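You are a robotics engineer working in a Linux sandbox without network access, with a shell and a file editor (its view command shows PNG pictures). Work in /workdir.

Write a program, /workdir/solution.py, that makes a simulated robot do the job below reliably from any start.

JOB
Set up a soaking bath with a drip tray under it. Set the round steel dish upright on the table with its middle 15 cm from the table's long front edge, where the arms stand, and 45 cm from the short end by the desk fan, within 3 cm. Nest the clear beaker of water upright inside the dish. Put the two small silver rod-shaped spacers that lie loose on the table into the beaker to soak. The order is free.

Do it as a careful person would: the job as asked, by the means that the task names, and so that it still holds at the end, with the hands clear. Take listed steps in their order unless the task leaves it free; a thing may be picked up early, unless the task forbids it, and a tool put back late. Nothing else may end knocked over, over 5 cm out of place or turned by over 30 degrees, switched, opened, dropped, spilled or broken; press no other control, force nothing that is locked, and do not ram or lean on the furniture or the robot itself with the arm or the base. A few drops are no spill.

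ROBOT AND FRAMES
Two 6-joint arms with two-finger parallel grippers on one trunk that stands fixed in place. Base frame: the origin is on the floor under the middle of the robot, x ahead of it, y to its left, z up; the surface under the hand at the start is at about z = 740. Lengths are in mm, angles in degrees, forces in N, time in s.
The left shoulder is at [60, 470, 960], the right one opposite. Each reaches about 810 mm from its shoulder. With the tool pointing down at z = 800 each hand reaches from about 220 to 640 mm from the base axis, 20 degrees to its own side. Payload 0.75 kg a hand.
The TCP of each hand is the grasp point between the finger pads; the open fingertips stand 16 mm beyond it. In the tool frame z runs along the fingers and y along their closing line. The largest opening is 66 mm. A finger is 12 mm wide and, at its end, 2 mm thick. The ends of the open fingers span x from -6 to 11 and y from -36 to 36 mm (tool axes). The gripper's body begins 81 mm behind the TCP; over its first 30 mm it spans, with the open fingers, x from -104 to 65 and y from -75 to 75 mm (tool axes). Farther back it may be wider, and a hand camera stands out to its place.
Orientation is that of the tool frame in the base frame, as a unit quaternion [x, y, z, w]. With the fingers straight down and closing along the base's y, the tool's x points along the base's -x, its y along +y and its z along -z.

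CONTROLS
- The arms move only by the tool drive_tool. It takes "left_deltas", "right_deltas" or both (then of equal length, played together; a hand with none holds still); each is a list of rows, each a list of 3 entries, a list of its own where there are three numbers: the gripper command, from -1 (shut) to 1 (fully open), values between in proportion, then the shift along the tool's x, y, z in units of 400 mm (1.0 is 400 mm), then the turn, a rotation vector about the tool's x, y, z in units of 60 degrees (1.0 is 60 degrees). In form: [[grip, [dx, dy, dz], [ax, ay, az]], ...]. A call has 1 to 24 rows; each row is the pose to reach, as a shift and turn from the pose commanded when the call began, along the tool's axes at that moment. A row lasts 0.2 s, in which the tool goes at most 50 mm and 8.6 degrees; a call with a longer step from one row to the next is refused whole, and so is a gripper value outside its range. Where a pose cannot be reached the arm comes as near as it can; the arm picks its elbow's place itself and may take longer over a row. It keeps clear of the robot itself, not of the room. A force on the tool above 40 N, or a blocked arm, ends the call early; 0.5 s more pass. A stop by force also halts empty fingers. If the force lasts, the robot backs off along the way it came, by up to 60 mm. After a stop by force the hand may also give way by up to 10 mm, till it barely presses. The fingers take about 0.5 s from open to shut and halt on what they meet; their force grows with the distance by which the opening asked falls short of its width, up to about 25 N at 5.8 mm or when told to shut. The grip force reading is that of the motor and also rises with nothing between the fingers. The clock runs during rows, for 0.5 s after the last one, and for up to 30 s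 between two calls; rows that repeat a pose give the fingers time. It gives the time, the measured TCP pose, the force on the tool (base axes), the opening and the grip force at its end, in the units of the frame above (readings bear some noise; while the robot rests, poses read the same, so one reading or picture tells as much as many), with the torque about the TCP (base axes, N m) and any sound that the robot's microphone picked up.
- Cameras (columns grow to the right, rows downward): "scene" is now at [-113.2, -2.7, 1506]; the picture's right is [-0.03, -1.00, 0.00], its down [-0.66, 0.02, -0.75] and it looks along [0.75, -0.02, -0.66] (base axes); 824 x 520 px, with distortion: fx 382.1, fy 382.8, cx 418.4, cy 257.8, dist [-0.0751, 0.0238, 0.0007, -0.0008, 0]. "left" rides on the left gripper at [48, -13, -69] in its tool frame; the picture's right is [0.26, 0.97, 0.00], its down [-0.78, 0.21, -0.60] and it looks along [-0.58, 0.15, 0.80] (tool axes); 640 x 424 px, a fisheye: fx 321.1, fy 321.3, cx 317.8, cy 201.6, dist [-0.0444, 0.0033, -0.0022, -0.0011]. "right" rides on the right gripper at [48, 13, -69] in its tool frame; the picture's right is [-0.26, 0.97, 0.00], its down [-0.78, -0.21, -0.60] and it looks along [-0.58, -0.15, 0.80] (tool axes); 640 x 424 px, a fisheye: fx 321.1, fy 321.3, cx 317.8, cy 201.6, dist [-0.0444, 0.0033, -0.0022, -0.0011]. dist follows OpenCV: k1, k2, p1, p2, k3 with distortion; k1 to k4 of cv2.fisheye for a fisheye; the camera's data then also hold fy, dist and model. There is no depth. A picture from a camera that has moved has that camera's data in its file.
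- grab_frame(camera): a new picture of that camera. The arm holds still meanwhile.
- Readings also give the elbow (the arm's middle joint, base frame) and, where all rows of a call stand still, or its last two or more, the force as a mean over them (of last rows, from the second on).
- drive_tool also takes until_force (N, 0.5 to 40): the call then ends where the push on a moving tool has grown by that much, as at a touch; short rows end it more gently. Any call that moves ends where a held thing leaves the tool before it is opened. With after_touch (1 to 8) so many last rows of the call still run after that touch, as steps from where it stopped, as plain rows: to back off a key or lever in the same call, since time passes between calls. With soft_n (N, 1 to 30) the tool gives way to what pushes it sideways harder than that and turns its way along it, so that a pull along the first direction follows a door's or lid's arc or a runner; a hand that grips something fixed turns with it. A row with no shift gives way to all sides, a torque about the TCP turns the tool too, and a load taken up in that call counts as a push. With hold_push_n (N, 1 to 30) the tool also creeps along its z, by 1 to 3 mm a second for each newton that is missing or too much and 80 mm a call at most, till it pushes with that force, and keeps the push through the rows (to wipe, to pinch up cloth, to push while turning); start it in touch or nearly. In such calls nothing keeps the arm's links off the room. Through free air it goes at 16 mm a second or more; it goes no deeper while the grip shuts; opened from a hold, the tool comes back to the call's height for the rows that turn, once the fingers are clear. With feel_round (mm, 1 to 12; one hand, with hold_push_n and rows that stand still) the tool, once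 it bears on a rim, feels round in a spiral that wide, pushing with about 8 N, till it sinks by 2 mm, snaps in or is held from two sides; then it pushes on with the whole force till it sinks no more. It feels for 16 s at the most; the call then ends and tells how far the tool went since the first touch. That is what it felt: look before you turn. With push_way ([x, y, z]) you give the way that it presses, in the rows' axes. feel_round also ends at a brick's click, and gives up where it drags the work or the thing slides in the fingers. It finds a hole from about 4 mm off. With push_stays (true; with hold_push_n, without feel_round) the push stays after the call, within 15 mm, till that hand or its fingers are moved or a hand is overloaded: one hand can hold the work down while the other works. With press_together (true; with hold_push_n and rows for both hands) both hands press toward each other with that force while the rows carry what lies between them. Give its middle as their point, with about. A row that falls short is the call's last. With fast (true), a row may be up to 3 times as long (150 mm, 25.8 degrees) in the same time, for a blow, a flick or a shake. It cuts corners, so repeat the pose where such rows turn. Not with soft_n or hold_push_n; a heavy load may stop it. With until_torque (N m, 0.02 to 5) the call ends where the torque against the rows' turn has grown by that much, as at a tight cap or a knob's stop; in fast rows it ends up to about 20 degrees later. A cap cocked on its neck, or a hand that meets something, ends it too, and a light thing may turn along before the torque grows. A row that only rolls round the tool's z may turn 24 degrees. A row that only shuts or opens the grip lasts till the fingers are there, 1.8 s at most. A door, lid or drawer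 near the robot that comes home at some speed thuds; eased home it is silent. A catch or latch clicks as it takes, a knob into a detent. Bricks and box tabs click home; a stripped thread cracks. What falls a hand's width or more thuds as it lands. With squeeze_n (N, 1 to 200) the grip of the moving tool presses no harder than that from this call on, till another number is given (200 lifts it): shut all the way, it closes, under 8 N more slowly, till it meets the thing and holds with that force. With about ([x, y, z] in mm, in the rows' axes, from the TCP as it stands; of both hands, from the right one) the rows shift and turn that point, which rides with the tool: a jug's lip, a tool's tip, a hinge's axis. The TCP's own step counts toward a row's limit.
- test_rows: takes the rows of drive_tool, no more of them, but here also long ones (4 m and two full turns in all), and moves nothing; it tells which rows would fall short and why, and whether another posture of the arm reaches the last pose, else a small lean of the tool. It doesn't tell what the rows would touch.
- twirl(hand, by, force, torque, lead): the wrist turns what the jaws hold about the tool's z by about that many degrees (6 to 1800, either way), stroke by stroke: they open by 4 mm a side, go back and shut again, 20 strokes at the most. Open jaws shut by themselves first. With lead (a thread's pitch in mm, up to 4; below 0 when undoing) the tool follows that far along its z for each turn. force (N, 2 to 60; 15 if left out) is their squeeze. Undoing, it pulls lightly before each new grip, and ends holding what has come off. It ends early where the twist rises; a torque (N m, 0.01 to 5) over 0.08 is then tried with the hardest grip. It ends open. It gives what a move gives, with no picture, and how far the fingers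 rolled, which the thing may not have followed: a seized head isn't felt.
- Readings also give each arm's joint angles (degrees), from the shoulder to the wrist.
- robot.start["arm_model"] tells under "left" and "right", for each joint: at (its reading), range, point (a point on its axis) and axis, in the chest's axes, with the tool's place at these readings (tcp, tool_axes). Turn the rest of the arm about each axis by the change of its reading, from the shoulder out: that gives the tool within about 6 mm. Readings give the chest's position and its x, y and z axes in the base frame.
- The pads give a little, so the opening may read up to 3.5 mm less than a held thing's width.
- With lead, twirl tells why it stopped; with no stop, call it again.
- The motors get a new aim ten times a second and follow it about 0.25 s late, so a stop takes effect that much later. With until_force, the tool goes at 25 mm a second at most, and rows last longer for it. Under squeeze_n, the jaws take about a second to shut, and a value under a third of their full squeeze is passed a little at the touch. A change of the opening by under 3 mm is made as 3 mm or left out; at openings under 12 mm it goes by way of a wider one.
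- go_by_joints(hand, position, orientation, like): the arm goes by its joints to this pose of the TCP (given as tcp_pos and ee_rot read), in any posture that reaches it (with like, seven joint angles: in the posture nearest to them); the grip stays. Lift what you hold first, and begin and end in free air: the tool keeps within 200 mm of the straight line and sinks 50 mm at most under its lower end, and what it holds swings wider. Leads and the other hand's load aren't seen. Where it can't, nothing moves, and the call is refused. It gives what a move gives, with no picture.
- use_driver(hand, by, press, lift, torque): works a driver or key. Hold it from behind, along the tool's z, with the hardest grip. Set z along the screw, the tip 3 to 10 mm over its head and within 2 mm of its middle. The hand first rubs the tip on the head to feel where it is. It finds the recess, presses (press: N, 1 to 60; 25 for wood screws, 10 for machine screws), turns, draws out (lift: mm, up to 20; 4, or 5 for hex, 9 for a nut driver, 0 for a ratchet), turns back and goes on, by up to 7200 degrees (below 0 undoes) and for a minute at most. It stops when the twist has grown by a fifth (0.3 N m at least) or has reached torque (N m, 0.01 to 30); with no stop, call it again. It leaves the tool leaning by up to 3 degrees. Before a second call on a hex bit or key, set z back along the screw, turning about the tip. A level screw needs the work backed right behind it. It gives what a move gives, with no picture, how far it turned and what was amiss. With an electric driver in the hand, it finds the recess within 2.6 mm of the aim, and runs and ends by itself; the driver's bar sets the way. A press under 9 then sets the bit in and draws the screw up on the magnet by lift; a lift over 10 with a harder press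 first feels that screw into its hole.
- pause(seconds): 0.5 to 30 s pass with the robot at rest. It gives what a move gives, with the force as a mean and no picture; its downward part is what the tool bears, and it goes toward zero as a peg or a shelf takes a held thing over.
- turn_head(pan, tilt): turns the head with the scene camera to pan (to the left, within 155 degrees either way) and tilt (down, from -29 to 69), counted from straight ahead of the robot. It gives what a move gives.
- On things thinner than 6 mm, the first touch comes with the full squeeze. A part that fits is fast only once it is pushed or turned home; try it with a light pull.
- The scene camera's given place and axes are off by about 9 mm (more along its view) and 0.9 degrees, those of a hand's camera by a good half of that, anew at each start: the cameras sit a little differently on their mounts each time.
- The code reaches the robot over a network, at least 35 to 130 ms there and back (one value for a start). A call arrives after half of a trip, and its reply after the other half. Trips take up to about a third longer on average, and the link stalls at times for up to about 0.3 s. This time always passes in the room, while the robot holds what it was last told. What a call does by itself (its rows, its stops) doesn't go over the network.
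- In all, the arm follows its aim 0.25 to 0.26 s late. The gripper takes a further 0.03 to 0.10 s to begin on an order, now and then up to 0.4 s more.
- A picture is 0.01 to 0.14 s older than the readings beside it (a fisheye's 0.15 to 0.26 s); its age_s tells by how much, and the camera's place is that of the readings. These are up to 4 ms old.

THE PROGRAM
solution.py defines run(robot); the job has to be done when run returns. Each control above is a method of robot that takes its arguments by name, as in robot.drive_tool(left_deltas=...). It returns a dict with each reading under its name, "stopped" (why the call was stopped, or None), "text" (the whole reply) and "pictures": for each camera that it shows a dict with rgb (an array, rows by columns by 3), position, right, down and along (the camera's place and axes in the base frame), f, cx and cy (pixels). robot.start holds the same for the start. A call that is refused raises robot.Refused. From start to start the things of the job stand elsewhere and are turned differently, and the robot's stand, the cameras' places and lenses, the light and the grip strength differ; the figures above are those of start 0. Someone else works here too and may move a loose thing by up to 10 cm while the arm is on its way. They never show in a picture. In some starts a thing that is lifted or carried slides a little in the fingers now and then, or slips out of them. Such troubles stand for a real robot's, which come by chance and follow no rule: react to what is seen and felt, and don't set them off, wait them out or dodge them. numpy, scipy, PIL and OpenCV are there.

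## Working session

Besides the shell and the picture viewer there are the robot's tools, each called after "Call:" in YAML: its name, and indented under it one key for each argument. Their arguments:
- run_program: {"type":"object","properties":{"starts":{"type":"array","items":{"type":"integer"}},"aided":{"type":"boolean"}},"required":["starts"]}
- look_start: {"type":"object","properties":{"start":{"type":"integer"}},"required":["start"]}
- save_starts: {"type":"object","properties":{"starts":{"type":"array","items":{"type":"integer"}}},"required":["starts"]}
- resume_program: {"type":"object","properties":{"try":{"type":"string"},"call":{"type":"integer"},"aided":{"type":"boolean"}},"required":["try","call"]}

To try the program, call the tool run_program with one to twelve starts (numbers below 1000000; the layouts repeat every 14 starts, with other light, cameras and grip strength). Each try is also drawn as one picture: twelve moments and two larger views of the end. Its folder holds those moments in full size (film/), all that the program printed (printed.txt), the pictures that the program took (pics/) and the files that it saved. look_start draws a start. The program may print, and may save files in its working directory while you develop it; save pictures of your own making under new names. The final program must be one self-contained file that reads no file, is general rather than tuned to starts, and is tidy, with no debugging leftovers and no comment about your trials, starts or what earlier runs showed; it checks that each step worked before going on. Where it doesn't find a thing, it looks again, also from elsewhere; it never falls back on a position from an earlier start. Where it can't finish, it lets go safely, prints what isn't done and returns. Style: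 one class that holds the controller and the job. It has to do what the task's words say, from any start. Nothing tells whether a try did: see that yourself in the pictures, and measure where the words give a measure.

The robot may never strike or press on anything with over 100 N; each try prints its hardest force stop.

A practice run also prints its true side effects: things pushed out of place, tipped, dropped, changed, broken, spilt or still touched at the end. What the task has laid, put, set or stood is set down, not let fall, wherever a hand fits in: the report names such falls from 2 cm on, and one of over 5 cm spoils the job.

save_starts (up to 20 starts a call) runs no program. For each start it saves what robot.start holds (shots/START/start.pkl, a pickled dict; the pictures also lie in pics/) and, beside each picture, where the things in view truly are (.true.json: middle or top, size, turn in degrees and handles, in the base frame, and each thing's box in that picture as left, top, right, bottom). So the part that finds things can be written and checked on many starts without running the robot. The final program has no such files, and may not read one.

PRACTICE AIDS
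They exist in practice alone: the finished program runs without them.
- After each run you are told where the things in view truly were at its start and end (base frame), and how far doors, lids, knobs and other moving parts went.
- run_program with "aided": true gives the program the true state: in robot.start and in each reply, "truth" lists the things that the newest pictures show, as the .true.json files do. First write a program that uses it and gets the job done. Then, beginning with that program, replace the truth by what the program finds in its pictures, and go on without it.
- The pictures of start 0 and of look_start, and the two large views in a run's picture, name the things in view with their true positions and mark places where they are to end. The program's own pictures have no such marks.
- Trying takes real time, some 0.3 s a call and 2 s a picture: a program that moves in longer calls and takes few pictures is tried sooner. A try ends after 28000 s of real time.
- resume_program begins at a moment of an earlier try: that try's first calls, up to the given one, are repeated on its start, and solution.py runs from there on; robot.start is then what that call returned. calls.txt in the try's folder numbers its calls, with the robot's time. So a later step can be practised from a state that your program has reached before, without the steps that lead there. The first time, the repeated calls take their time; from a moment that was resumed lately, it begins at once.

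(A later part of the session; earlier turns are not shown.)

Call:
run_program:
  starts: [100,101,102,103,104,105,106,107,108,109,110,111]

```text
start 100: the program ran to its end; ended at 265 s after 176 calls; force stops 0; side effects: none; picture: runs/014_start100/film.png
truly, at the start (base frame, mm): steel parts dish middle [350.0, 150.0, 761.0], turned -90.0 degrees; table front strip top [335.0, -170.0, 740.0], turned -90.0 degrees; lab beaker middle [381.0, -277.0, 787.0], turned -110.0 degrees; 20 mm steel spacer middle [309.0, -211.0, 743.0], turned -92.0 degrees; 20 mm steel spacer middle [353.0, -127.0, 743.0], turned 74.0 degrees; soldering iron middle [581.0, 50.0, 778.0], turned -90.0 degrees; sponge middle [530.0, 155.0, 756.0]; kitchen scale tare button middle [475.0, 245.0, 759.0], slid to -0.0 (shut 0.0, open 2.0); soldering iron cord middle [542.0, -13.0, 748.0]; soldering iron rest middle [568.0, 50.0, 761.0], turned -90.0 degrees; green practice board middle [510.0, -120.0, 744.0], turned -84.0 degrees; kitchen scale middle [561.0, 300.0, 749.0], turned -90.0 degrees; cell tester button middle [506.0, -250.0, 763.0], slid to -0.0 (shut 0.0, open 2.0); soldering station switch middle [698.0, -37.0, 807.0], slid to 0.0 (shut 0.0, open 14.0)
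truly, at the end (base frame, mm): steel parts dish middle [354.0, -40.0, 761.0], turned -98.0 degrees; table front strip top [335.0, -170.0, 740.0], turned -90.0 degrees; lab beaker middle [354.0, -36.0, 801.0], turned -108.0 degrees; kitchen scale tare button middle [475.0, 245.0, 759.0], slid to -0.0 (shut 0.0, open 2.0); green rechargeable cell middle [483.0, -355.0, 747.0], turned -95.0 degrees; cell tester button middle [506.0, -250.0, 763.0], slid to -0.0 (shut 0.0, open 2.0); blue memory card middle [490.0, -440.0, 741.0], turned -98.0 degrees; blue rechargeable cell middle [525.0, -358.0, 747.0], turned -91.0 degrees; orange cell tester middle [535.0, -250.0, 754.0], turned -90.0 degrees; kitchen scale middle [561.0, 300.0, 749.0], turned -90.0 degrees; orange rechargeable cell middle [559.0, -361.0, 747.0], turned -87.0 degrees; black memory card middle [550.0, -440.0, 741.0], turned -84.0 degrees; sponge middle [530.0, 155.0, 756.0]; green practice board middle [510.0, -120.0, 744.0], turned -84.0 degrees; purple rechargeable cell middle [601.0, -364.0, 747.0], turned -83.0 degrees; desk fan vanes middle [542.0, 638.0, 885.0], turned to 0.0 degrees (shut 0.0, open 180.0)
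truly, parts that move: kitchen scale tare button slides from 0 (shut) to 2 (open) mm: -0 at the start, -0 to -0 on the way, -0 at the end; cell tester button slides from 0 (shut) to 2 (open) mm: -0 at the start, -0 to -0 on the way, -0 at the end; soldering station switch slides from 0 (shut) to 14 (open) mm: 0 at the start, 0 to 0 on the way, 0 at the end; desk fan vanes turns from 0 (shut) to 180 (open) degrees: 0 at the start, 0 to 0 on the way, 0 at the end; soldering heat dial turns from 0 (shut) to 200 (open) degrees: 0 at the start, 0 to 0 on the way, 0 at the end; card writer button slides from 0 (shut) to 2 (open) mm: -0 at the start, -0 to -0 on the way, -0 at the end; battery pack switch slides from 0 (shut) to 14 (open) mm: 0 at the start, 0 to 0 on the way, 0 at the end
Done: both spacers in the beaker.
Done: the hands clear.
Done: the dish at its place with the beaker in it.

start 101: the program ran to its end; ended at 325 s after 218 calls; force stops 0; side effects: none; picture: runs/014_start101/film.png
truly, at the start (base frame, mm): steel parts dish middle [435.0, 147.0, 761.0], turned -178.0 degrees; table front strip top [435.0, -170.0, 740.0], turned -90.0 degrees; lab beaker middle [412.0, -278.0, 787.0], turned 105.0 degrees; 20 mm steel spacer middle [476.0, -257.0, 743.0], turned -92.0 degrees
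truly, at the end (base frame, mm): steel parts dish middle [447.0, -47.0, 761.0], turned 173.0 degrees; table front strip top [435.0, -170.0, 740.0], turned -90.0 degrees; lab beaker middle [443.0, -51.0, 801.0], turned 110.0 degrees; kitchen scale tare button middle [575.0, 245.0, 759.0], slid to -0.0 (shut 0.0, open 2.0); green rechargeable cell middle [583.0, -355.0, 747.0], turned -95.0 degrees; cell tester button middle [606.0, -250.0, 763.0], slid to -0.0 (shut 0.0, open 2.0); blue memory card middle [590.0, -440.0, 741.0], turned -98.0 degrees
truly, parts that move: cell tester button slides from 0 (shut) to 2 (open) mm: -0 at the start, -0 to -0 on the way, -0 at the end; kitchen scale tare button slides from 0 (shut) to 2 (open) mm: -0 at the start, -0 to -0 on the way, -0 at the end; desk fan vanes turns from 0 (shut) to 180 (open) degrees: 0 at the start, 0 to 0 on the way, 0 at the end; desk fan speed dial turns from 0 (shut) to 120 (open) degrees: 0 at the start, 0 to 0 on the way, 0 at the end; soldering heat dial turns from 0 (shut) to 200 (open) degrees: 0 at the start, 0 to 0 on the way, 0 at the end; soldering station switch slides from 0 (shut) to 14 (open) mm: 0 at the start, 0 to 0 on the way, 0 at the end; card writer button slides from 0 (shut) to 2 (open) mm: -0 at the start, -0 to -0 on the way, -0 at the end; battery pack switch slides from 0 (shut) to 14 (open) mm: 0 at the start, 0 to 0 on the way, 0 at the end
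Mishap: stopped in row 4 (right hand): the held thing left the tool; the commanded pose is now the measured one.
Done: both spacers in the beaker.
Done: the hands clear.
Done: the dish at its place with the beaker in it.

start 102: the program ran to its end; ended at 252 s after 175 calls; force stops 0; side effects: none; picture: runs/014_start102/film.png
truly, at the start (base frame, mm): steel parts dish middle [351.0, 171.0, 761.0], turned -96.0 degrees; table front strip top [335.0, -120.0, 740.0], turned -90.0 degrees; lab beaker middle [317.0, -138.0, 787.0], turned -99.0 degrees; 20 mm steel spacer middle [446.0, -197.0, 743.0], turned 128.0 degrees; 20 mm steel spacer middle [403.0, -140.0, 743.0], turned -55.0 degrees; soldering iron middle [581.0, 100.0, 778.0], turned -90.0 degrees; sponge middle [530.0, 205.0, 756.0]; soldering iron cord middle [542.0, 37.0, 748.0]; kitchen scale tare button middle [475.0, 295.0, 759.0], slid to -0.0 (shut 0.0, open 2.0); soldering iron rest middle [568.0, 100.0, 761.0], turned -90.0 degrees; green practice board middle [510.0, -70.0, 744.0], turned -84.0 degrees; cell tester button middle [506.0, -200.0, 763.0], slid to -0.0 (shut 0.0, open 2.0); green rechargeable cell middle [483.0, -305.0, 747.0], turned -95.0 degrees; orange cell tester middle [535.0, -200.0, 754.0], turned -90.0 degrees; kitchen scale middle [561.0, 350.0, 749.0], turned -90.0 degrees; soldering station switch middle [698.0, 13.0, 807.0], slid to 0.0 (shut 0.0, open 14.0)
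truly, at the end (base frame, mm): steel parts dish middle [364.0, 26.0, 761.0], turned -96.0 degrees; table front strip top [335.0, -120.0, 740.0], turned -90.0 degrees; lab beaker middle [360.0, 28.0, 801.0], turned -87.0 degrees; kitchen scale tare button middle [475.0, 295.0, 759.0], slid to -0.0 (shut 0.0, open 2.0); green rechargeable cell middle [483.0, -305.0, 747.0], turned -95.0 degrees; blue memory card middle [490.0, -390.0, 741.0], turned -98.0 degrees; cell tester button middle [506.0, -200.0, 763.0], slid to -0.0 (shut 0.0, open 2.0); blue rechargeable cell middle [525.0, -308.0, 747.0], turned -91.0 degrees; sponge middle [530.0, 205.0, 756.0]; orange rechargeable cell middle [559.0, -311.0, 747.0], turned -87.0 degrees; orange cell tester middle [535.0, -200.0, 754.0], turned -90.0 degrees; black memory card middle [550.0, -390.0, 741.0], turned -84.0 degrees; kitchen scale middle [561.0, 350.0, 749.0], turned -90.0 degrees; purple rechargeable cell middle [601.0, -314.0, 747.0], turned -83.0 degrees; soldering iron middle [581.0, 100.0, 778.0], turned -90.0 degrees; green practice board middle [510.0, -70.0, 744.0], turned -84.0 degrees
truly, parts that move: kitchen scale tare button slides from 0 (shut) to 2 (open) mm: -0 at the start, -0 to -0 on the way, -0 at the end; cell tester button slides from 0 (shut) to 2 (open) mm: -0 at the start, -0 to -0 on the way, -0 at the end; soldering station switch slides from 0 (shut) to 14 (open) mm: 0 at the start, 0 to 0 on the way, 0 at the end; desk fan vanes turns from 0 (shut) to 180 (open) degrees: 0 at the start, 0 to 0 on the way, 0 at the end; card writer button slides from 0 (shut) to 2 (open) mm: -0 at the start, -0 to -0 on the way, -0 at the end; soldering heat dial turns from 0 (shut) to 200 (open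) degrees: 0 at the start, 0 to 0 on the way, 0 at the end
Done: both spacers in the beaker.
Done: the hands clear.
Done: the dish at its place with the beaker in it.

start 103: the program ran to its end; ended at 273 s after 178 calls; force stops 0; side effects: none; picture: runs/014_start103/film.png
truly, at the start (base frame, mm): steel parts dish middle [449.0, 69.0, 761.0], turned 167.0 degrees; table front strip top [435.0, -170.0, 740.0], turned -90.0 degrees; lab beaker middle [508.0, -238.0, 787.0], turned 165.0 degrees; 20 mm steel spacer middle [424.0, -248.0, 743.0], turned -22.0 degrees; 20 mm steel spacer middle [508.0, -168.0, 743.0], turned -53.0 degrees; green rechargeable cell middle [583.0, -355.0, 747.0], turned -95.0 degrees; cell tester button middle [606.0, -250.0, 763.0], slid to -0.0 (shut 0.0, open 2.0); soldering iron middle [681.0, 50.0, 778.0], turned -90.0 degrees; blue memory card middle [590.0, -440.0, 741.0], turned -98.0 degrees; blue rechargeable cell middle [625.0, -358.0, 747.0], turned -91.0 degrees; kitchen scale tare button middle [575.0, 245.0, 759.0], slid to -0.0 (shut 0.0, open 2.0); sponge middle [630.0, 155.0, 756.0]; soldering iron cord middle [642.0, -13.0, 748.0]; orange cell tester middle [635.0, -250.0, 754.0], turned -90.0 degrees; orange rechargeable cell middle [659.0, -361.0, 747.0], turned -87.0 degrees; green practice board middle [610.0, -120.0, 744.0], turned -84.0 degrees
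truly, at the end (base frame, mm): steel parts dish middle [453.0, -36.0, 761.0], turned 167.0 degrees; table front strip top [435.0, -170.0, 740.0], turned -90.0 degrees; lab beaker middle [454.0, -35.0, 801.0], turned 171.0 degrees; green rechargeable cell middle [583.0, -355.0, 747.0], turned -95.0 degrees; kitchen scale tare button middle [575.0, 245.0, 759.0], slid to -0.0 (shut 0.0, open 2.0); cell tester button middle [606.0, -250.0, 763.0], slid to -0.0 (shut 0.0, open 2.0); blue memory card middle [590.0, -440.0, 741.0], turned -98.0 degrees
truly, parts that move: cell tester button slides from 0 (shut) to 2 (open) mm: -0 at the start, -0 to -0 on the way, -0 at the end; kitchen scale tare button slides from 0 (shut) to 2 (open) mm: -0 at the start, -0 to -0 on the way, -0 at the end; desk fan vanes turns from 0 (shut) to 180 (open) degrees: 0 at the start, 0 to 0 on the way, 0 at the end; desk fan speed dial turns from 0 (shut) to 120 (open) degrees: 0 at the start, 0 to 0 on the way, 0 at the end; soldering station switch slides from 0 (shut) to 14 (open) mm: 0 at the start, 0 to 0 on the way, 0 at the end; soldering heat dial turns from 0 (shut) to 200 (open) degrees: 0 at the start, 0 to 0 on the way, 0 at the end; card writer button slides from 0 (shut) to 2 (open) mm: -0 at the start, -0 to -0 on the way, -0 at the end; battery pack switch slides from 0 (shut) to 14 (open) mm: 0 at the start, 0 to 0 on the way, 0 at the end
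Done: both spacers in the beaker.
Done: the hands clear.
Done: the dish at its place with the beaker in it.

start 104: the program ran to its end; ended at 236 s after 151 calls; force stops 0; side effects: none; picture: runs/014_start104/film.png
truly, at the start (base frame, mm): steel parts dish middle [381.0, 143.0, 761.0], turned -80.0 degrees; table front strip top [385.0, -170.0, 740.0], turned -90.0 degrees; lab beaker middle [293.0, -244.0, 787.0], turned 91.0 degrees; 20 mm steel spacer middle [362.0, -144.0, 743.0], turned -120.0 degrees; 20 mm steel spacer middle [486.0, -214.0, 743.0], turned 161.0 degrees; kitchen scale tare button middle [525.0, 245.0, 759.0], slid to -0.0 (shut 0.0, open 2.0); soldering iron middle [631.0, 50.0, 778.0], turned -90.0 degrees; sponge middle [580.0, 155.0, 756.0]; soldering iron cord middle [592.0, -13.0, 748.0]; soldering iron rest middle [618.0, 50.0, 761.0], turned -90.0 degrees; green practice board middle [560.0, -120.0, 744.0], turned -84.0 degrees; cell tester button middle [556.0, -250.0, 763.0], slid to -0.0 (shut 0.0, open 2.0); kitchen scale middle [611.0, 300.0, 749.0], turned -90.0 degrees; green rechargeable cell middle [533.0, -355.0, 747.0], turned -95.0 degrees
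truly, at the end (base frame, mm): steel parts dish middle [402.0, -34.0, 761.0], turned -87.0 degrees; table front strip top [385.0, -170.0, 740.0], turned -90.0 degrees; lab beaker middle [402.0, -35.0, 801.0], turned 87.0 degrees; green rechargeable cell middle [533.0, -355.0, 747.0], turned -95.0 degrees; kitchen scale tare button middle [525.0, 245.0, 759.0], slid to -0.0 (shut 0.0, open 2.0); cell tester button middle [556.0, -250.0, 763.0], slid to -0.0 (shut 0.0, open 2.0); blue memory card middle [540.0, -440.0, 741.0], turned -98.0 degrees; blue rechargeable cell middle [575.0, -358.0, 747.0], turned -91.0 degrees; orange cell tester middle [585.0, -250.0, 754.0], turned -90.0 degrees; orange rechargeable cell middle [609.0, -361.0, 747.0], turned -87.0 degrees; kitchen scale middle [611.0, 300.0, 749.0], turned -90.0 degrees; black memory card middle [600.0, -440.0, 741.0], turned -84.0 degrees; sponge middle [580.0, 155.0, 756.0]
truly, parts that move: kitchen scale tare button slides from 0 (shut) to 2 (open) mm: -0 at the start, -0 to -0 on the way, -0 at the end; cell tester button slides from 0 (shut) to 2 (open) mm: -0 at the start, -0 to -0 on the way, -0 at the end; desk fan vanes turns from 0 (shut) to 180 (open) degrees: 0 at the start, 0 to 0 on the way, 0 at the end; desk fan speed dial turns from 0 (shut) to 120 (open) degrees: 0 at the start, 0 to 0 on the way, 0 at the end; soldering heat dial turns from 0 (shut) to 200 (open) degrees: 0 at the start, 0 to 0 on the way, 0 at the end; soldering station switch slides from 0 (shut) to 14 (open) mm: 0 at the start, 0 to 0 on the way, 0 at the end; card writer button slides from 0 (shut) to 2 (open) mm: -0 at the start, -0 to -0 on the way, -0 at the end
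Done: both spacers in the beaker.
Done: the hands clear.
Done: the dish at its place with the beaker in it.

start 105: the program ran to its end; ended at 256 s after 172 calls; force stops 0; side effects: none; picture: runs/014_start105/film.png
truly, at the start (base frame, mm): steel parts dish middle [400.0, 150.0, 761.0], turned -90.0 degrees; table front strip top [385.0, -170.0, 740.0], turned -90.0 degrees; lab beaker middle [306.0, -216.0, 787.0], turned 5.0 degrees; 20 mm steel spacer middle [394.0, -122.0, 743.0], turned -19.0 degrees; 20 mm steel spacer middle [489.0, -200.0, 743.0], turned 14.0 degrees; kitchen scale tare button middle [525.0, 245.0, 759.0], slid to -0.0 (shut 0.0, open 2.0); cell tester button middle [556.0, -250.0, 763.0], slid to -0.0 (shut 0.0, open 2.0); soldering iron middle [631.0, 50.0, 778.0], turned -90.0 degrees; sponge middle [580.0, 155.0, 756.0]; green rechargeable cell middle [533.0, -355.0, 747.0], turned -95.0 degrees; orange cell tester middle [585.0, -250.0, 754.0], turned -90.0 degrees; soldering iron cord middle [592.0, -13.0, 748.0]; blue rechargeable cell middle [575.0, -358.0, 747.0], turned -91.0 degrees; soldering iron rest middle [618.0, 50.0, 761.0], turned -90.0 degrees; green practice board middle [560.0, -120.0, 744.0], turned -84.0 degrees; blue memory card middle [540.0, -440.0, 741.0], turned -98.0 degrees
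truly, at the end (base frame, mm): steel parts dish middle [402.0, -34.0, 761.0], turned -95.0 degrees; table front strip top [385.0, -170.0, 740.0], turned -90.0 degrees; lab beaker middle [399.0, -33.0, 801.0], turned 7.0 degrees; kitchen scale tare button middle [525.0, 245.0, 759.0], slid to -0.0 (shut 0.0, open 2.0); green rechargeable cell middle [533.0, -355.0, 747.0], turned -95.0 degrees; cell tester button middle [556.0, -250.0, 763.0], slid to -0.0 (shut 0.0, open 2.0); blue memory card middle [540.0, -440.0, 741.0], turned -98.0 degrees; blue rechargeable cell middle [575.0, -358.0, 747.0], turned -91.0 degrees; orange cell tester middle [585.0, -250.0, 754.0], turned -90.0 degrees; orange rechargeable cell middle [609.0, -361.0, 747.0], turned -87.0 degrees; kitchen scale middle [611.0, 300.0, 749.0], turned -90.0 degrees; sponge middle [580.0, 155.0, 756.0]
truly, parts that move: kitchen scale tare button slides from 0 (shut) to 2 (open) mm: -0 at the start, -0 to -0 on the way, -0 at the end; cell tester button slides from 0 (shut) to 2 (open) mm: -0 at the start, -0 to -0 on the way, -0 at the end; desk fan vanes turns from 0 (shut) to 180 (open) degrees: 0 at the start, 0 to 0 on the way, 0 at the end; desk fan speed dial turns from 0 (shut) to 120 (open) degrees: 0 at the start, 0 to 0 on the way, 0 at the end; soldering heat dial turns from 0 (shut) to 200 (open) degrees: 0 at the start, 0 to 0 on the way, 0 at the end; soldering station switch slides from 0 (shut) to 14 (open) mm: 0 at the start, 0 to 0 on the way, 0 at the end; card writer button slides from 0 (shut) to 2 (open) mm: -0 at the start, -0 to -0 on the way, -0 at the end; battery pack switch slides from 0 (shut) to 14 (open) mm: 0 at the start, 0 to 0 on the way, 0 at the end
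Done: both spacers in the beaker.
Done: the hands clear.
Done: the dish at its place with the beaker in it.

start 106: the program ran to its end; ended at 290 s after 198 calls; force stops 0; side effects: none; picture: runs/014_start106/film.png
truly, at the start (base frame, mm): steel parts dish middle [408.0, 158.0, 761.0], turned 87.0 degrees; table front strip top [385.0, -220.0, 740.0], turned -90.0 degrees; lab beaker middle [420.0, -333.0, 787.0], turned -56.0 degrees; 20 mm steel spacer middle [375.0, -185.0, 743.0], turned -129.0 degrees; 20 mm steel spacer middle [440.0, -217.0, 743.0], turned 50.0 degrees; cell tester button middle [556.0, -300.0, 763.0], slid to -0.0 (shut 0.0, open 2.0); green rechargeable cell middle [533.0, -405.0, 747.0], turned -95.0 degrees; orange cell tester middle [585.0, -300.0, 754.0], turned -90.0 degrees; kitchen scale tare button middle [525.0, 195.0, 759.0], slid to -0.0 (shut 0.0, open 2.0); green practice board middle [560.0, -170.0, 744.0], turned -84.0 degrees; soldering iron middle [631.0, 0.0, 778.0], turned -90.0 degrees; blue rechargeable cell middle [575.0, -408.0, 747.0], turned -91.0 degrees; sponge middle [580.0, 105.0, 756.0]; blue memory card middle [540.0, -490.0, 741.0], turned -98.0 degrees; orange rechargeable cell middle [609.0, -411.0, 747.0], turned -87.0 degrees; soldering iron cord middle [592.0, -63.0, 748.0]
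truly, at the end (base frame, mm): steel parts dish middle [395.0, -91.0, 761.0], turned 83.0 degrees; table front strip top [385.0, -220.0, 740.0], turned -90.0 degrees; lab beaker middle [393.0, -91.0, 801.0], turned -50.0 degrees; green rechargeable cell middle [533.0, -405.0, 747.0], turned -95.0 degrees; cell tester button middle [556.0, -300.0, 763.0], slid to -0.0 (shut 0.0, open 2.0); kitchen scale tare button middle [525.0, 195.0, 759.0], slid to -0.0 (shut 0.0, open 2.0); blue rechargeable cell middle [575.0, -408.0, 747.0], turned -91.0 degrees; orange cell tester middle [585.0, -300.0, 754.0], turned -90.0 degrees; blue memory card middle [540.0, -490.0, 741.0], turned -98.0 degrees; green practice board middle [560.0, -170.0, 744.0], turned -84.0 degrees; desk fan vanes middle [592.0, 588.0, 885.0], turned to 0.0 degrees (shut 0.0, open 180.0); kitchen scale middle [611.0, 250.0, 749.0], turned -90.0 degrees; orange rechargeable cell middle [609.0, -411.0, 747.0], turned -87.0 degrees
truly, parts that move: cell tester button slides from 0 (shut) to 2 (open) mm: -0 at the start, -0 to -0 on the way, -0 at the end; kitchen scale tare button slides from 0 (shut) to 2 (open) mm: -0 at the start, -0 to -0 on the way, -0 at the end; desk fan vanes turns from 0 (shut) to 180 (open) degrees: 0 at the start, 0 to 0 on the way, 0 at the end; desk fan speed dial turns from 0 (shut) to 120 (open) degrees: 0 at the start, 0 to 0 on the way, 0 at the end; soldering station switch slides from 0 (shut) to 14 (open) mm: 0 at the start, 0 to 0 on the way, 0 at the end; soldering heat dial turns from 0 (shut) to 200 (open) degrees: 0 at the start, 0 to 0 on the way, 0 at the end; card writer button slides from 0 (shut) to 2 (open) mm: -0 at the start, -0 to -0 on the way, -0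 at the end; battery pack switch slides from 0 (shut) to 14 (open) mm: 0 at the start, 0 to 0 on the way, 0 at the end
Mishap: the spacer is not held as it should be.
Done: both spacers in the beaker.
Done: the hands clear.
Done: the dish at its place with the beaker in it.

start 107: the program ran to its end; ended at 412 s after 282 calls; force stops 0; side effects: none; picture: runs/014_start107/film.png
truly, at the start (base frame, mm): steel parts dish middle [400.0, 150.0, 761.0], turned -90.0 degrees; table front strip top [385.0, -170.0, 740.0], turned -90.0 degrees; lab beaker middle [404.0, -186.0, 787.0], turned -138.0 degrees; 20 mm steel spacer middle [499.0, -123.0, 743.0], turned -128.0 degrees; kitchen scale tare button middle [525.0, 245.0, 759.0], slid to -0.0 (shut 0.0, open 2.0); soldering iron middle [631.0, 50.0, 778.0], turned -90.0 degrees; sponge middle [580.0, 155.0, 756.0]; soldering iron cord middle [592.0, -13.0, 748.0]; soldering iron rest middle [618.0, 50.0, 761.0], turned -90.0 degrees; green practice board middle [560.0, -120.0, 744.0], turned -84.0 degrees; kitchen scale middle [611.0, 300.0, 749.0], turned -90.0 degrees
truly, at the end (base frame, mm): steel parts dish middle [399.0, -36.0, 761.0], turned -94.0 degrees; table front strip top [385.0, -170.0, 740.0], turned -90.0 degrees; lab beaker middle [391.0, -36.0, 801.0], turned -132.0 degrees; kitchen scale tare button middle [525.0, 245.0, 759.0], slid to -0.0 (shut 0.0, open 2.0); green rechargeable cell middle [533.0, -355.0, 747.0], turned -95.0 degrees; cell tester button middle [556.0, -250.0, 763.0], slid to -0.0 (shut 0.0, open 2.0); blue memory card middle [540.0, -440.0, 741.0], turned -98.0 degrees; blue rechargeable cell middle [575.0, -358.0, 747.0], turned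 -91.0 degrees; orange cell tester middle [585.0, -250.0, 754.0], turned -90.0 degrees; kitchen scale middle [611.0, 300.0, 749.0], turned -90.0 degrees; orange rechargeable cell middle [609.0, -361.0, 747.0], turned -87.0 degrees; sponge middle [580.0, 155.0, 756.0]; black memory card middle [600.0, -440.0, 741.0], turned -84.0 degrees
truly, parts that move: kitchen scale tare button slides from 0 (shut) to 2 (open) mm: -0 at the start, -0 to -0 on the way, -0 at the end; cell tester button slides from 0 (shut) to 2 (open) mm: -0 at the start, -0 to -0 on the way, -0 at the end; soldering station switch slides from 0 (shut) to 14 (open) mm: 0 at the start, 0 to 0 on the way, 0 at the end; desk fan vanes turns from 0 (shut) to 180 (open) degrees: 0 at the start, 0 to 0 on the way, 0 at the end; desk fan speed dial turns from 0 (shut) to 120 (open) degrees: 0 at the start, 0 to 0 on the way, 0 at the end; soldering heat dial turns from 0 (shut) to 200 (open) degrees: 0 at the start, 0 to 0 on the way, 0 at the end; card writer button slides from 0 (shut) to 2 (open) mm: -0 at the start, -0 to -0 on the way, -0 at the end; battery pack switch slides from 0 (shut) to 14 (open) mm: 0 at the start, 0 to 0 on the way, 0 at the end
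Mishap: the spacer is no longer where it was.
Mishap: the spacer is no longer where it was.
Mishap: the spacer is no longer where it was.
Mishap: the spacer is no longer where it was.
Mishap: stopped in row 10 (right hand): the held thing left the tool; the commanded pose is now the measured one.
Done: both spacers in the beaker.
Done: the hands clear.
Done: the dish at its place with the beaker in it.

start 108: the program ran to its end; ended at 222 s after 151 calls; force stops 0; side effects: none; picture: runs/014_start108/film.png
truly, at the start (base frame, mm): steel parts dish middle [337.0, 126.0, 761.0], turned -172.0 degrees; table front strip top [335.0, -170.0, 740.0], turned -90.0 degrees; lab beaker middle [245.0, -249.0, 787.0], turned 176.0 degrees; 20 mm steel spacer middle [369.0, -170.0, 743.0], turned 13.0 degrees; 20 mm steel spacer middle [455.0, -144.0, 743.0], turned -136.0 degrees; soldering iron middle [581.0, 50.0, 778.0], turned -90.0 degrees; sponge middle [530.0, 155.0, 756.0]; kitchen scale tare button middle [475.0, 245.0, 759.0], slid to -0.0 (shut 0.0, open 2.0); soldering iron cord middle [542.0, -13.0, 748.0]; soldering iron rest middle [568.0, 50.0, 761.0], turned -90.0 degrees; cell tester button middle [506.0, -250.0, 763.0], slid to -0.0 (shut 0.0, open 2.0); green practice board middle [510.0, -120.0, 744.0], turned -84.0 degrees; green rechargeable cell middle [483.0, -355.0, 747.0], turned -95.0 degrees; orange cell tester middle [535.0, -250.0, 754.0], turned -90.0 degrees; blue rechargeable cell middle [525.0, -358.0, 747.0], turned -91.0 degrees; orange rechargeable cell middle [559.0, -361.0, 747.0], turned -87.0 degrees
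truly, at the end (base frame, mm): steel parts dish middle [358.0, -38.0, 761.0], turned -176.0 degrees; table front strip top [335.0, -170.0, 740.0], turned -90.0 degrees; lab beaker middle [357.0, -37.0, 801.0], turned 171.0 degrees; kitchen scale tare button middle [475.0, 245.0, 759.0], slid to -0.0 (shut 0.0, open 2.0); green rechargeable cell middle [483.0, -355.0, 747.0], turned -95.0 degrees; cell tester button middle [506.0, -250.0, 763.0], slid to -0.0 (shut 0.0, open 2.0); blue memory card middle [490.0, -440.0, 741.0], turned -98.0 degrees; blue rechargeable cell middle [525.0, -358.0, 747.0], turned -91.0 degrees; orange cell tester middle [535.0, -250.0, 754.0], turned -90.0 degrees; kitchen scale middle [561.0, 300.0, 749.0], turned -90.0 degrees; orange rechargeable cell middle [559.0, -361.0, 747.0], turned -87.0 degrees; sponge middle [530.0, 155.0, 756.0]; black memory card middle [550.0, -440.0, 741.0], turned -84.0 degrees; green practice board middle [510.0, -120.0, 744.0], turned -84.0 degrees; desk fan vanes middle [542.0, 638.0, 885.0], turned to 0.0 degrees (shut 0.0, open 180.0); purple rechargeable cell middle [601.0, -364.0, 747.0], turned -83.0 degrees
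truly, parts that move: kitchen scale tare button slides from 0 (shut) to 2 (open) mm: -0 at the start, -0 to -0 on the way, -0 at the end; cell tester button slides from 0 (shut) to 2 (open) mm: -0 at the start, -0 to -0 on the way, -0 at the end; desk fan vanes turns from 0 (shut) to 180 (open) degrees: 0 at the start, 0 to 0 on the way, 0 at the end; soldering heat dial turns from 0 (shut) to 200 (open) degrees: 0 at the start, 0 to 0 on the way, 0 at the end; card writer button slides from 0 (shut) to 2 (open) mm: -0 at the start, -0 to -0 on the way, -0 at the end; soldering station switch slides from 0 (shut) to 14 (open) mm: 0 at the start, 0 to 0 on the way, 0 at the end
Done: both spacers in the beaker.
Done: the hands clear.
Done: the dish at its place with the beaker in it.

start 109: the program ran to its end; ended at 346 s after 226 calls; force stops 0; side effects: none; picture: runs/014_start109/film.png
truly, at the start (base frame, mm): steel parts dish middle [450.0, 200.0, 761.0], turned -90.0 degrees; table front strip top [435.0, -120.0, 740.0], turned -90.0 degrees; lab beaker middle [497.0, -258.0, 787.0], turned 86.0 degrees; 20 mm steel spacer middle [458.0, -174.0, 743.0], turned 52.0 degrees; green rechargeable cell middle [583.0, -305.0, 747.0], turned -95.0 degrees; cell tester button middle [606.0, -200.0, 763.0], slid to -0.0 (shut 0.0, open 2.0); blue memory card middle [590.0, -390.0, 741.0], turned -98.0 degrees; blue rechargeable cell middle [625.0, -308.0, 747.0], turned -91.0 degrees; orange cell tester middle [635.0, -200.0, 754.0], turned -90.0 degrees; orange rechargeable cell middle [659.0, -311.0, 747.0], turned -87.0 degrees; kitchen scale tare button middle [575.0, 295.0, 759.0], slid to -0.0 (shut 0.0, open 2.0); black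 memory card middle [650.0, -390.0, 741.0], turned -84.0 degrees; soldering iron middle [681.0, 100.0, 778.0], turned -90.0 degrees; sponge middle [630.0, 205.0, 756.0]; purple rechargeable cell middle [701.0, -314.0, 747.0], turned -83.0 degrees; green practice board middle [610.0, -70.0, 744.0], turned -84.0 degrees
truly, at the end (base frame, mm): steel parts dish middle [454.0, 22.0, 761.0], turned -89.0 degrees; table front strip top [435.0, -120.0, 740.0], turned -90.0 degrees; lab beaker middle [455.0, 21.0, 801.0], turned 91.0 degrees; kitchen scale tare button middle [575.0, 295.0, 759.0], slid to -0.0 (shut 0.0, open 2.0); green rechargeable cell middle [583.0, -305.0, 747.0], turned -95.0 degrees; blue memory card middle [590.0, -390.0, 741.0], turned -98.0 degrees; cell tester button middle [606.0, -200.0, 763.0], slid to -0.0 (shut 0.0, open 2.0)
truly, parts that move: cell tester button slides from 0 (shut) to 2 (open) mm: -0 at the start, -0 to -0 on the way, -0 at the end; kitchen scale tare button slides from 0 (shut) to 2 (open) mm: -0 at the start, -0 to -0 on the way, -0 at the end; desk fan vanes turns from 0 (shut) to 180 (open) degrees: 0 at the start, 0 to 0 on the way, 0 at the end; soldering heat dial turns from 0 (shut) to 200 (open) degrees: 0 at the start, 0 to 0 on the way, 0 at the end; card writer button slides from 0 (shut) to 2 (open) mm: -0 at the start, -0 to -0 on the way, -0 at the end; battery pack switch slides from 0 (shut) to 14 (open) mm: 0 at the start, 0 to 0 on the way, 0 at the end; soldering station switch slides from 0 (shut) to 14 (open) mm: 0 at the start, 0 to 0 on the way, 0 at the end
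Mishap: the spacer is not held as it should be.
Mishap: the spacer is not held as it should be.
Done: both spacers in the beaker.
Done: the hands clear.
Done: the dish at its place with the beaker in it.

start 110: the program ran to its end; ended at 256 s after 167 calls; force stops 0; side effects: none; picture: runs/014_start110/film.png
truly, at the start (base frame, mm): steel parts dish middle [341.0, 222.0, 761.0], turned -92.0 degrees; table front strip top [335.0, -170.0, 740.0], turned -90.0 degrees; lab beaker middle [398.0, -319.0, 787.0], turned 157.0 degrees; 20 mm steel spacer middle [386.0, -140.0, 743.0], turned -82.0 degrees; 20 mm steel spacer middle [452.0, -181.0, 743.0], turned 135.0 degrees; soldering iron middle [581.0, 50.0, 778.0], turned -90.0 degrees; cell tester button middle [506.0, -250.0, 763.0], slid to -0.0 (shut 0.0, open 2.0); sponge middle [530.0, 155.0, 756.0]; kitchen scale tare button middle [475.0, 245.0, 759.0], slid to -0.0 (shut 0.0, open 2.0); soldering iron cord middle [542.0, -13.0, 748.0]; green practice board middle [510.0, -120.0, 744.0], turned -84.0 degrees; orange cell tester middle [535.0, -250.0, 754.0], turned -90.0 degrees; soldering iron rest middle [568.0, 50.0, 761.0], turned -90.0 degrees; green rechargeable cell middle [483.0, -355.0, 747.0], turned -95.0 degrees
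truly, at the end (base frame, mm): steel parts dish middle [359.0, -31.0, 761.0], turned -99.0 degrees; table front strip top [335.0, -170.0, 740.0], turned -90.0 degrees; lab beaker middle [347.0, -36.0, 801.0], turned 161.0 degrees; kitchen scale tare button middle [475.0, 245.0, 759.0], slid to -0.0 (shut 0.0, open 2.0); green rechargeable cell middle [483.0, -355.0, 747.0], turned -95.0 degrees; cell tester button middle [506.0, -250.0, 763.0], slid to -0.0 (shut 0.0, open 2.0); blue memory card middle [490.0, -440.0, 741.0], turned -98.0 degrees; blue rechargeable cell middle [525.0, -358.0, 747.0], turned -91.0 degrees; orange cell tester middle [535.0, -250.0, 754.0], turned -90.0 degrees; kitchen scale middle [561.0, 300.0, 749.0], turned -90.0 degrees; orange rechargeable cell middle [559.0, -361.0, 747.0], turned -87.0 degrees; black memory card middle [550.0, -440.0, 741.0], turned -84.0 degrees; sponge middle [530.0, 155.0, 756.0]; green practice board middle [510.0, -120.0, 744.0], turned -84.0 degrees; purple rechargeable cell middle [601.0, -364.0, 747.0], turned -83.0 degrees; desk fan vanes middle [542.0, 638.0, 885.0], turned to 0.0 degrees (shut 0.0, open 180.0)
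truly, parts that move: cell tester button slides from 0 (shut) to 2 (open) mm: -0 at the start, -0 to -0 on the way, -0 at the end; kitchen scale tare button slides from 0 (shut) to 2 (open) mm: -0 at the start, -0 to -0 on the way, -0 at the end; desk fan vanes turns from 0 (shut) to 180 (open) degrees: 0 at the start, 0 to 0 on the way, 0 at the end; soldering heat dial turns from 0 (shut) to 200 (open) degrees: 0 at the start, 0 to 0 on the way, 0 at the end; card writer button slides from 0 (shut) to 2 (open) mm: -0 at the start, -0 to -0 on the way, -0 at the end; soldering station switch slides from 0 (shut) to 14 (open) mm: 0 at the start, 0 to 0 on the way, 0 at the end; battery pack switch slides from 0 (shut) to 14 (open) mm: 0 at the start, 0 to 0 on the way, 0 at the end
Mishap: the spacer is no longer where it was.
Done: both spacers in the beaker.
Done: the hands clear.
Done: the dish at its place with the beaker in it.

start 111: the program ran to its end; ended at 546 s after 369 calls; force stops 3, the hardest at 54 N; side effects: none; picture: runs/014_start111/film.png
truly, at the start (base frame, mm): steel parts dish middle [338.0, 89.0, 761.0], turned 83.0 degrees; table front strip top [335.0, -170.0, 740.0], turned -90.0 degrees; lab beaker middle [286.0, -257.0, 787.0], turned 0.0 degrees; 20 mm steel spacer middle [432.0, -224.0, 743.0], turned 88.0 degrees; 20 mm steel spacer middle [455.0, -86.0, 743.0], turned -146.0 degrees; cell tester button middle [506.0, -250.0, 763.0], slid to -0.0 (shut 0.0, open 2.0); orange cell tester middle [535.0, -250.0, 754.0], turned -90.0 degrees; green rechargeable cell middle [483.0, -355.0, 747.0], turned -95.0 degrees; blue rechargeable cell middle [525.0, -358.0, 747.0], turned -91.0 degrees;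 green practice board middle [510.0, -120.0, 744.0], turned -84.0 degrees; orange rechargeable cell middle [559.0, -361.0, 747.0], turned -87.0 degrees; blue memory card middle [490.0, -440.0, 741.0], turned -98.0 degrees; purple rechargeable cell middle [601.0, -364.0, 747.0], turned -83.0 degrees; black memory card middle [550.0, -440.0, 741.0], turned -84.0 degrees; soldering iron middle [581.0, 50.0, 778.0], turned -90.0 degrees; card writer button middle [692.0, -310.0, 771.0], slid to -0.0 (shut 0.0, open 2.0)
truly, at the end (base frame, mm): steel parts dish middle [358.0, -33.0, 761.0], turned 82.0 degrees; table front strip top [335.0, -170.0, 740.0], turned -90.0 degrees; lab beaker middle [357.0, -32.0, 801.0], turned -4.0 degrees; kitchen scale tare button middle [475.0, 245.0, 759.0], slid to -0.0 (shut 0.0, open 2.0); green rechargeable cell middle [483.0, -355.0, 747.0], turned -95.0 degrees; cell tester button middle [514.0, -247.0, 763.0], slid to -0.0 (shut 0.0, open 2.0); blue memory card middle [490.0, -440.0, 741.0], turned -98.0 degrees; blue rechargeable cell middle [525.0, -358.0, 747.0], turned -91.0 degrees; orange cell tester middle [543.0, -247.0, 754.0], turned -90.0 degrees; kitchen scale middle [561.0, 300.0, 749.0], turned -90.0 degrees; orange rechargeable cell middle [559.0, -361.0, 747.0], turned -87.0 degrees; sponge middle [530.0, 155.0, 756.0]; black memory card middle [550.0, -440.0, 741.0], turned -84.0 degrees; green practice board middle [510.0, -120.0, 744.0], turned -84.0 degrees; purple rechargeable cell middle [601.0, -364.0, 747.0], turned -83.0 degrees; desk fan vanes middle [542.0, 638.0, 885.0], turned to 0.0 degrees (shut 0.0, open 180.0)
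truly, parts that move: cell tester button slides from 0 (shut) to 2 (open) mm: -0 at the start, -0 to -0 on the way, -0 at the end; card writer button slides from 0 (shut) to 2 (open) mm: -0 at the start, -0 to -0 on the way, -0 at the end; kitchen scale tare button slides from 0 (shut) to 2 (open) mm: -0 at the start, -0 to -0 on the way, -0 at the end; desk fan vanes turns from 0 (shut) to 180 (open) degrees: 0 at the start, 0 to 0 on the way, 0 at the end; soldering heat dial turns from 0 (shut) to 200 (open) degrees: 0 at the start, 0 to 0 on the way, 0 at the end; soldering station switch slides from 0 (shut) to 14 (open) mm: 0 at the start, 0 to 0 on the way, 0 at the end; cell charger lid turns from 0 (shut) to 110 (open) degrees: -0 at the start, -0 to -0 on the way, -0 at the end
Mishap: the spacer is no longer where it was.
Mishap: stopped in row 6 (right hand): the held thing left the tool; the commanded pose is now the measured one.
Mishap: stopped in row 4 (right hand): the force on the tool passed its limit at 49 N (the readings are from after the stop); the commanded pose is now the measured one.
Mishap: stopped in row 4 (right hand): the force on the tool passed its limit at 54 N (the readings are from after the stop); the commanded pose is now the measured one.
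Mishap: stopped in row 4 (right hand): the force on the tool passed its limit at 40 N (the readings are from after the stop); the commanded pose is now the measured one.
Mishap: the spacer is not held as it should be.
Mishap: the spacer is not held as it should be.
Mishap: the spacer is not held as it should be.
Mishap: the dish is no longer seen where it was.
Done: both spacers in the beaker.
Done: the hands clear.
Done: the dish at its place with the beaker in it.
```

```bash
cd /workdir && cat lg.sh ms.sh; ./lg.sh runs/014_start111 0 600 '(>>|=|STOPPED|gap [0-9]|look)' 230 | grep -v 'move' | grep -v "look.*\(calibrate\|find_table\|find_spacers\|measure_edge\)" | sed -n 8,140p
```

```text
#!/bin/bash
# lg.sh run t0 t1 [pattern to keep]
sed 's/array//g; s/np.float64//g; s/np.float32//g; s/99999999*[0-9]//g; s/00000000*[0-9]//g' runs/$1/log.txt | awk -v a=$2 -v b=$3 '$1>=a && $1<=b' | grep -v "look \|set_gap\|   gap\|touch_down" | sed 's/  */ /g; s/\[ /[/g' | grep -E "${4:-.}" | cut -c1-${5:-170}
#!/bin/bash
# ms.sh run : lines before each recover that follows a mishap
python3 - "$@" <<'P'
import sys,re
for r in sys.argv[2:]:
    L=[re.sub(r' +',' ',l.rstrip()).replace('array','').replace('np.float64','').replace('[ ','[') for l in open(f'runs/{r}/log.txt')]
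    L=[l for l in L if ' look ' not in l]
    mis=[l for l in open(f'runs/{r}/printed.txt') if l.startswith('Mishap')]
    if not mis: continue
    print('==',r,len(mis))
    for i,l in enumerate(L):
        if '>> recover' in l and i>0 and not re.search(r'>> (inspect|calibrate)|= \(\(|move \[250\. |move \[360\. -290',L[i-1]):
            for x in L[max(0,i-int(sys.argv[1])):i+3]: print(x[:200])
            print('..')
Psed: can't read runs/runs/014_start111/log.txt: No such file or directory
```

```bash
cd /workdir && ./lg.sh 014_start111 60 600 '(>> (take|soak|recover|carry|grip)|=|STOPPED)' 220 | sed -n 1,110p
```

```text
62.8 = {'dish': ([335. , 84.7, 785.8]), 'beaker': ([284.4, -258. , 835. ])} [(([428.4, -226.2, 742.8]), -92.0, (1.37)), (([453.3, -86.1, 742.8]), 34.0, (1.21))]
70.8 = (([285.6, -259.3, 830.8]), ([284.8, -259. , 835. ]), '0.91 0.89', -174.) []
70.8 >> take_spacer
75.9 = [429.7 -230.7 738.6] -92.0 1.05 []
78.1 >> recover
96.0 = {'dish': ([335. , 84.7, 785.8]), 'beaker': ([285.6, -259.3, 830.8])} [(([453.8, -86.6, 738.6]), 34.0, (1.18))]
101.8 = (([285.5, -259.2, 831.9]), ([285.7, -259.2, 830.8]), '1.00 0.97', 180.0) []
101.8 >> take_spacer
104.8 = [452.4 -89.2 739.6] 36.0 1.22 []
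106.9 = [455. -90.4 739.6] 40.0 1.03 []
111.9 >> grip
115.0 >> soak_spacer
117.4 STOPPED soak_spacer stopped in row 6 (right hand): the held thing left the tool; the commanded pose is now the measured one [-0.9, 2.2, -1.3] [4.5, 3.1, 1.9] t 119.5
119.5 >> recover
134.4 = {'dish': ([335. , 84.7, 785.8]), 'beaker': ([285.5, -259.2, 831.9])} [(([432.8, -304.5, 739.6]), 52.0, (1.28)), (([463.3, -267.3, 739.6]), 76.0, (1.21))]
141.1 = (([286. , -259.2, 830.8]), ([285.7, -259.1, 831.9]), '0.88 0.88', None) []
141.1 >> take_spacer
144.6 = [432.2 -308.7 738.6] 52.0 1.29 []
146.8 = [435.2 -308.2 738.6] 58.0 1.2 []
152.9 >> grip
156.0 >> soak_spacer
161.3 = (([284. , -263.3, 834.5]), ([285.4, -262.6, 830.8]), '0.64 0.61', 176.) []
163.1 = (([284.9, -263. , 833.5]), ([284.3, -263.4, 834.5]), '0.47 0.43', 176.) []
170.4 >> take_spacer
172.6 = [462. -270.2 738.6] 80.0 0.93 []
174.7 = [463.7 -268.1 738.6] 84.0 1.01 []
178.8 STOPPED spacer_near stopped in row 4 (right hand): the force on the tool passed its limit at 49 N (the readings are from after the stop); the commanded pose is now the me [1.5, 0.2, 2.0] [-8.7, -4.5, 2.7] t 180.1
180.1 >> recover
198.1 = {'dish': ([335. , 84.7, 785.8]), 'beaker': ([284. , -263.3, 834.5])} [(([463. , -267.1, 738.6]), 78.0, (1.12))]
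204.3 = (([285.7, -259.3, 831.3]), ([285.8, -259.3, 830.8]), '0.84 0.84', None) []
204.3 >> take_spacer
208.9 = [462.4 -270.5 739.1] 72.0 0.96 []
211.1 = [463.3 -268.6 739.1] 86.0 1.06 []
215.2 STOPPED spacer_near stopped in row 4 (right hand): the force on the tool passed its limit at 54 N (the readings are from after the stop); the commanded pose is now the me [-2.0, 1.9, -1.8] [-4.7, -2.1, 3.0] t 216.4
216.4 >> recover
233.8 = {'dish': ([335. , 84.7, 785.8]), 'beaker': ([285.7, -259.3, 831.3])} [(([463.7, -266.3, 739.1]), 78.0, (1.26))]
240.3 = (([285.7, -259.6, 830.8]), ([285.7, -259.5, 831.3]), '0.85 0.85', None) []
240.3 >> take_spacer
244.9 = [462.3 -270.5 738.6] 70.0 0.98 []
247.1 = [464.1 -268.9 738.6] 70.0 1.06 []
251.1 STOPPED spacer_near stopped in row 4 (right hand): the force on the tool passed its limit at 40 N (the readings are from after the stop); the commanded pose is now the me [-0.8, -0.1, -0.4] [-7.2, -3.0, -0.4] t 252
252.5 >> recover
269.8 = {'dish': ([335. , 84.7, 785.8]), 'beaker': ([285.7, -259.6, 830.8])} [(([463.5, -270.5, 738.6]), 74.0, (1.4))]
275.4 = (([285.5, -259.3, 831.8]), ([285.7, -259.4, 830.8]), '0.96 0.92', 180.0) []
275.4 >> take_spacer
280.0 = [461.2 -270. 739.6] 78.0 1.03 []
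282.2 = [462.1 -268.5 739.6] 74.0 1.04 []
288.5 >> grip
289.9 >> recover
308.6 = {'dish': ([335. , 84.7, 785.8]), 'beaker': ([285.5, -259.3, 831.8])} [(([464. , -266.8, 739.6]), 76.0, (1.46))]
314.8 = (([285.1, -259.1, 831.8]), ([285.1, -259.1, 831.8]), '0.93 0.91', -177.) []
314.8 >> take_spacer
319.4 = [462.3 -270.5 739.6] 70.0 1.02 []
321.5 = [463.6 -268.6 739.6] 68.0 1.11 []
326.9 >> grip
328.3 >> recover
345.4 = {'dish': ([335. , 84.7, 785.8]), 'beaker': ([285.1, -259.1, 831.8])} [(([462.4, -267.4, 739.6]), 78.0, (1.19))]
351.2 = (([286. , -259.7, 830.8]), ([285.8, -259.6, 831.8]), '0.89 0.88', -171.) []
351.2 >> take_spacer
355.7 = [461.3 -270.5 738.6] 80.0 1.05 []
357.9 = [463.2 -268.4 738.6] 68.0 1.05 []
364.2 >> grip
365.6 >> recover
376.2 = (([335.5, 84.9, 785.8]), ([335.5, 84.9, 785.8]), '0.85 0.74', None) []
376.2 >> carry dish
380.7 = (([338. , 84.2, 785.2]), ([337.5, 84.6, 785.8]), '0.34 0.26', None) []
382.1 >> recover
387.9 = (([335.6, 84.6, 786.2]), ([335.7, 84.6, 785.8]), '0.84 0.69', None) []
387.9 >> carry dish
392.4 = (([337.9, 84.1, 785.4]), ([337.3, 84.5, 786.2]), '0.33 0.28', None) []
393.8 = (([342.6, 85.3, 777.5]), ([335.3, 90.3, 786.2]), '0.29 0.17', None) []
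395.8 >> grip
416.9 = (([355.4, -36.3, 787.2]), ([355.9, -36.4, 785.8]), '0.82 0.61', None) []
423.7 = (([356.3, -34.3, 782.7]), ([357.6, -34.5, 777.8]), '0.83 0.63', None) []
426.5 = (([285. , -259.3, 831.3]), ([285.1, -259.4, 830.8]), '0.87 0.87', None) []
426.5 >> carry beaker
430.4 = (([288.1, -259.6, 834.3]), ([289.5, -259.7, 831.3]), '0.61 0.51', -177.) []
431.8 = (([287.4, -260. , 835.8]), ([289.6, -260.2, 831.3]), '0.53 0.46', 180.0) []
433.9 >> grip
446.1 = (([359. , -33.7, 786.7]), ([360.1, -33.8, 782.7]), '0.34 0.23', None) []
457.1 = (([357.8, -37.7, 777.4]), ([357.7, -37.7, 777.8]), '0.93 0.85', None) []
458.6 = (([358. , -33.7, 846.8]), ([361.4, -34.6, 830.8]), '0.88 0.88', None) []
465.4 = (([357.7, -40.4, 779.7]), ([355.5, -39.6, 785.8]), '0.84 0.59', None) []
465.4 >> recover
481.1 = {'dish': ([357.7, -40.4, 779.7]), 'beaker': ([358. , -33.7, 846.8])} [(([464.7, -267.2, 738.6]), 76.0, (1.3))]
488.3 = (([357.7, -33.7, 847. ]), ([360.6, -34.5, 830.8]), '0.79 0.77', None) []
488.3 >> take_spacer
492.8 = [462. -270.4 740.7] 70.0 1.03 []
494.9 = [463.1 -269. 740.7] 68.0 1.13 []
499.8 >> grip
502.9 >> soak_spacer
509.6 = (([357.9, -38.2, 846.7]), ([357.9, -38.3, 847. ]), '0.60 0.56', 174.0) []
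511.2 = (([356.9, -38.3, 850.4]), ([358.3, -36.3, 846.7]), '0.46 0.43', 176.) []
518.4 >> recover
525.9 = (([357.3, -40.2, 779.6]), ([355.2, -39.6, 785.8]), '0.83 0.62', None) []
532.6 = (([356.1, -33.7, 782.7]), ([356.9, -33.8, 780. ]), '0.84 0.62', None) []
534.2 = (([357.8, -33.7, 847.4]), ([360.6, -34.3, 833. ]), '0.81 0.79', None) []
540.9 = (([358.4, -40.5, 779.6]), ([356.2, -39.6, 785.8]), '0.83 0.58', None) []
540.9 >> recover
```

```bash
cd /workdir && grep -n "look right" runs/014_start111/log.txt | awk '$0 ~ /17[0-9]\.|28[0-9]\.|49[0-9]\./' ; ./lg.sh 014_start111 170 181 . 200; ./lg.sh 014_start111 282 291 . 200;  ./lg.sh 014_start111 494 503 . 200
```

```text
174:172.6 look right 46 spacer_near
178:174.7 look right 47 spacer_near
279:280.0 look right 73 spacer_near
283:282.2 look right 74 spacer_near
493:492.8 look right 115 spacer_near
497:494.9 look right 116 spacer_near
170.4 r move [285.9 -260.9 880.5] err [1.2 0.5 1.8] [0.5 -0.3 -0. ] gap 0.0 F [-0.3, 1.2, -10.4] 
170.4 >> take_spacer
172.6 r move [464. -264.4 880.6] err [0.5 -0.3 -0.7] [0.1 0.2 -0.1] gap 23.9 F [-14.9, -7.1, -1.4] 
172.6 >> spacer_near
172.6 = [462. -270.2 738.6] 80.0 0.93 []
174.7 r move [462.5 -267.2 799.6] err [0.1 0.5 0. ] [0.2 -0.2 -0.5] gap 23.9 F [2.7, 1.8, 5.4] 
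174.7 >> spacer_near
174.7 = [463.7 -268.1 738.6] 84.0 1.01 []
176.5 r move [464.3 -265.1 765.8] err [0.9 2.3 7.4] [-0. 0.1 0. ] gap 22.7 F [-16.5, -10.4, 16.9] 
177.6 r move [464.3 -265.1 765.8] err [1.5 2.2 7.1] [0.3 0.1 0.1] gap 22.1 F [-2.4, -1.1, 22.2] 
178.8 r move [464.3 -265.1 765.8] err [1.5 2.2 6.9] [0.5 -0.5 -0.4] gap 22.1 F [-1.5, 0.0, 26.1] 
178.8 STOPPED spacer_near stopped in row 4 (right hand): the force on the tool passed its limit at 49 N (the readings are from after the stop); the commanded pose is now the me [1.5, 0.2, 2.0] [-8.7, 
180.1 r move [464.3 -265.1 755.8] err [1. 2.7 17. ] [0.5 -0.5 -0.4] gap 23.2 F [-8.7, -4.5, 2.7] stopped in row 4 (right hand): the force on the tool passed its limit at 49 N (the readings are from af
180.1 >> recover
282.2 r move [461.8 -267.1 800.6] err [3.4 -4. 0.7] [-0.1 -0.2 -0.7] gap 24.3 F [-0.3, -0.3, 5.4] 
282.2 >> spacer_near
282.2 = [462.1 -268.5 739.6] 74.0 1.04 []
283.9 r move [462.7 -265.6 766.8] err [2.8 -3.4 -0.1] [0. -0.2 -0.5] gap 24.3 F [0.0, -1.2, 5.3] 
285.1 r move [462.7 -265.6 766.8] err [-0.5 -0.6 -0.2] [-0.1 0.5 -0.2] gap 24.3 F [3.7, 0.6, -1.0] 
286.2 r move [462.7 -265.6 756.8] err [2. 0.2 6.1] [0.3 -0.4 0. ] gap 23.6 F [0.8, -0.2, 14.7] 
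287.6 r move [462.7 -265.6 752.8] err [2.5 0.1 10. ] [0.3 -0.6 0. ] gap 23.0 F [-6.4, -4.1, 21.3] 
288.5 >> grip
289.9 >> recover
494.9 r move [463. -267.6 801.7] err [1.9 0.7 2.8] [0.1 -0.4 0.9] gap 24.1 F [2.7, 2.5, 6.2] 
494.9 >> spacer_near
494.9 = [463.1 -269. 740.7] 68.0 1.13 []
496.6 r move [464.1 -266.2 768. ] err [0.2 -0.5 0.3] [0.5 -0.2 -0.1] gap 24.1 F [0.4, 2.1, 6.0] 
497.7 r move [464.1 -266.2 758. ] err [-0.2 -1.5 1.6] [0.1 0.3 -0.5] gap 23.6 F [-11.4, -6.3, 8.2] 
498.9 r move [464.1 -266.2 754. ] err [0.7 -1.3 5.5] [0.3 -0. -0.7] gap 23.0 F [-12.3, -5.7, 15.9] 
499.8 >> grip
502.9 r move [464.7 -267.4 809.5] err [-1.3 -2.5 -5.6] [-0.3 0.8 0.1] gap 4.3 F [-2.3, -0.9, -9.0] 
502.9 >> soak_spacer
```

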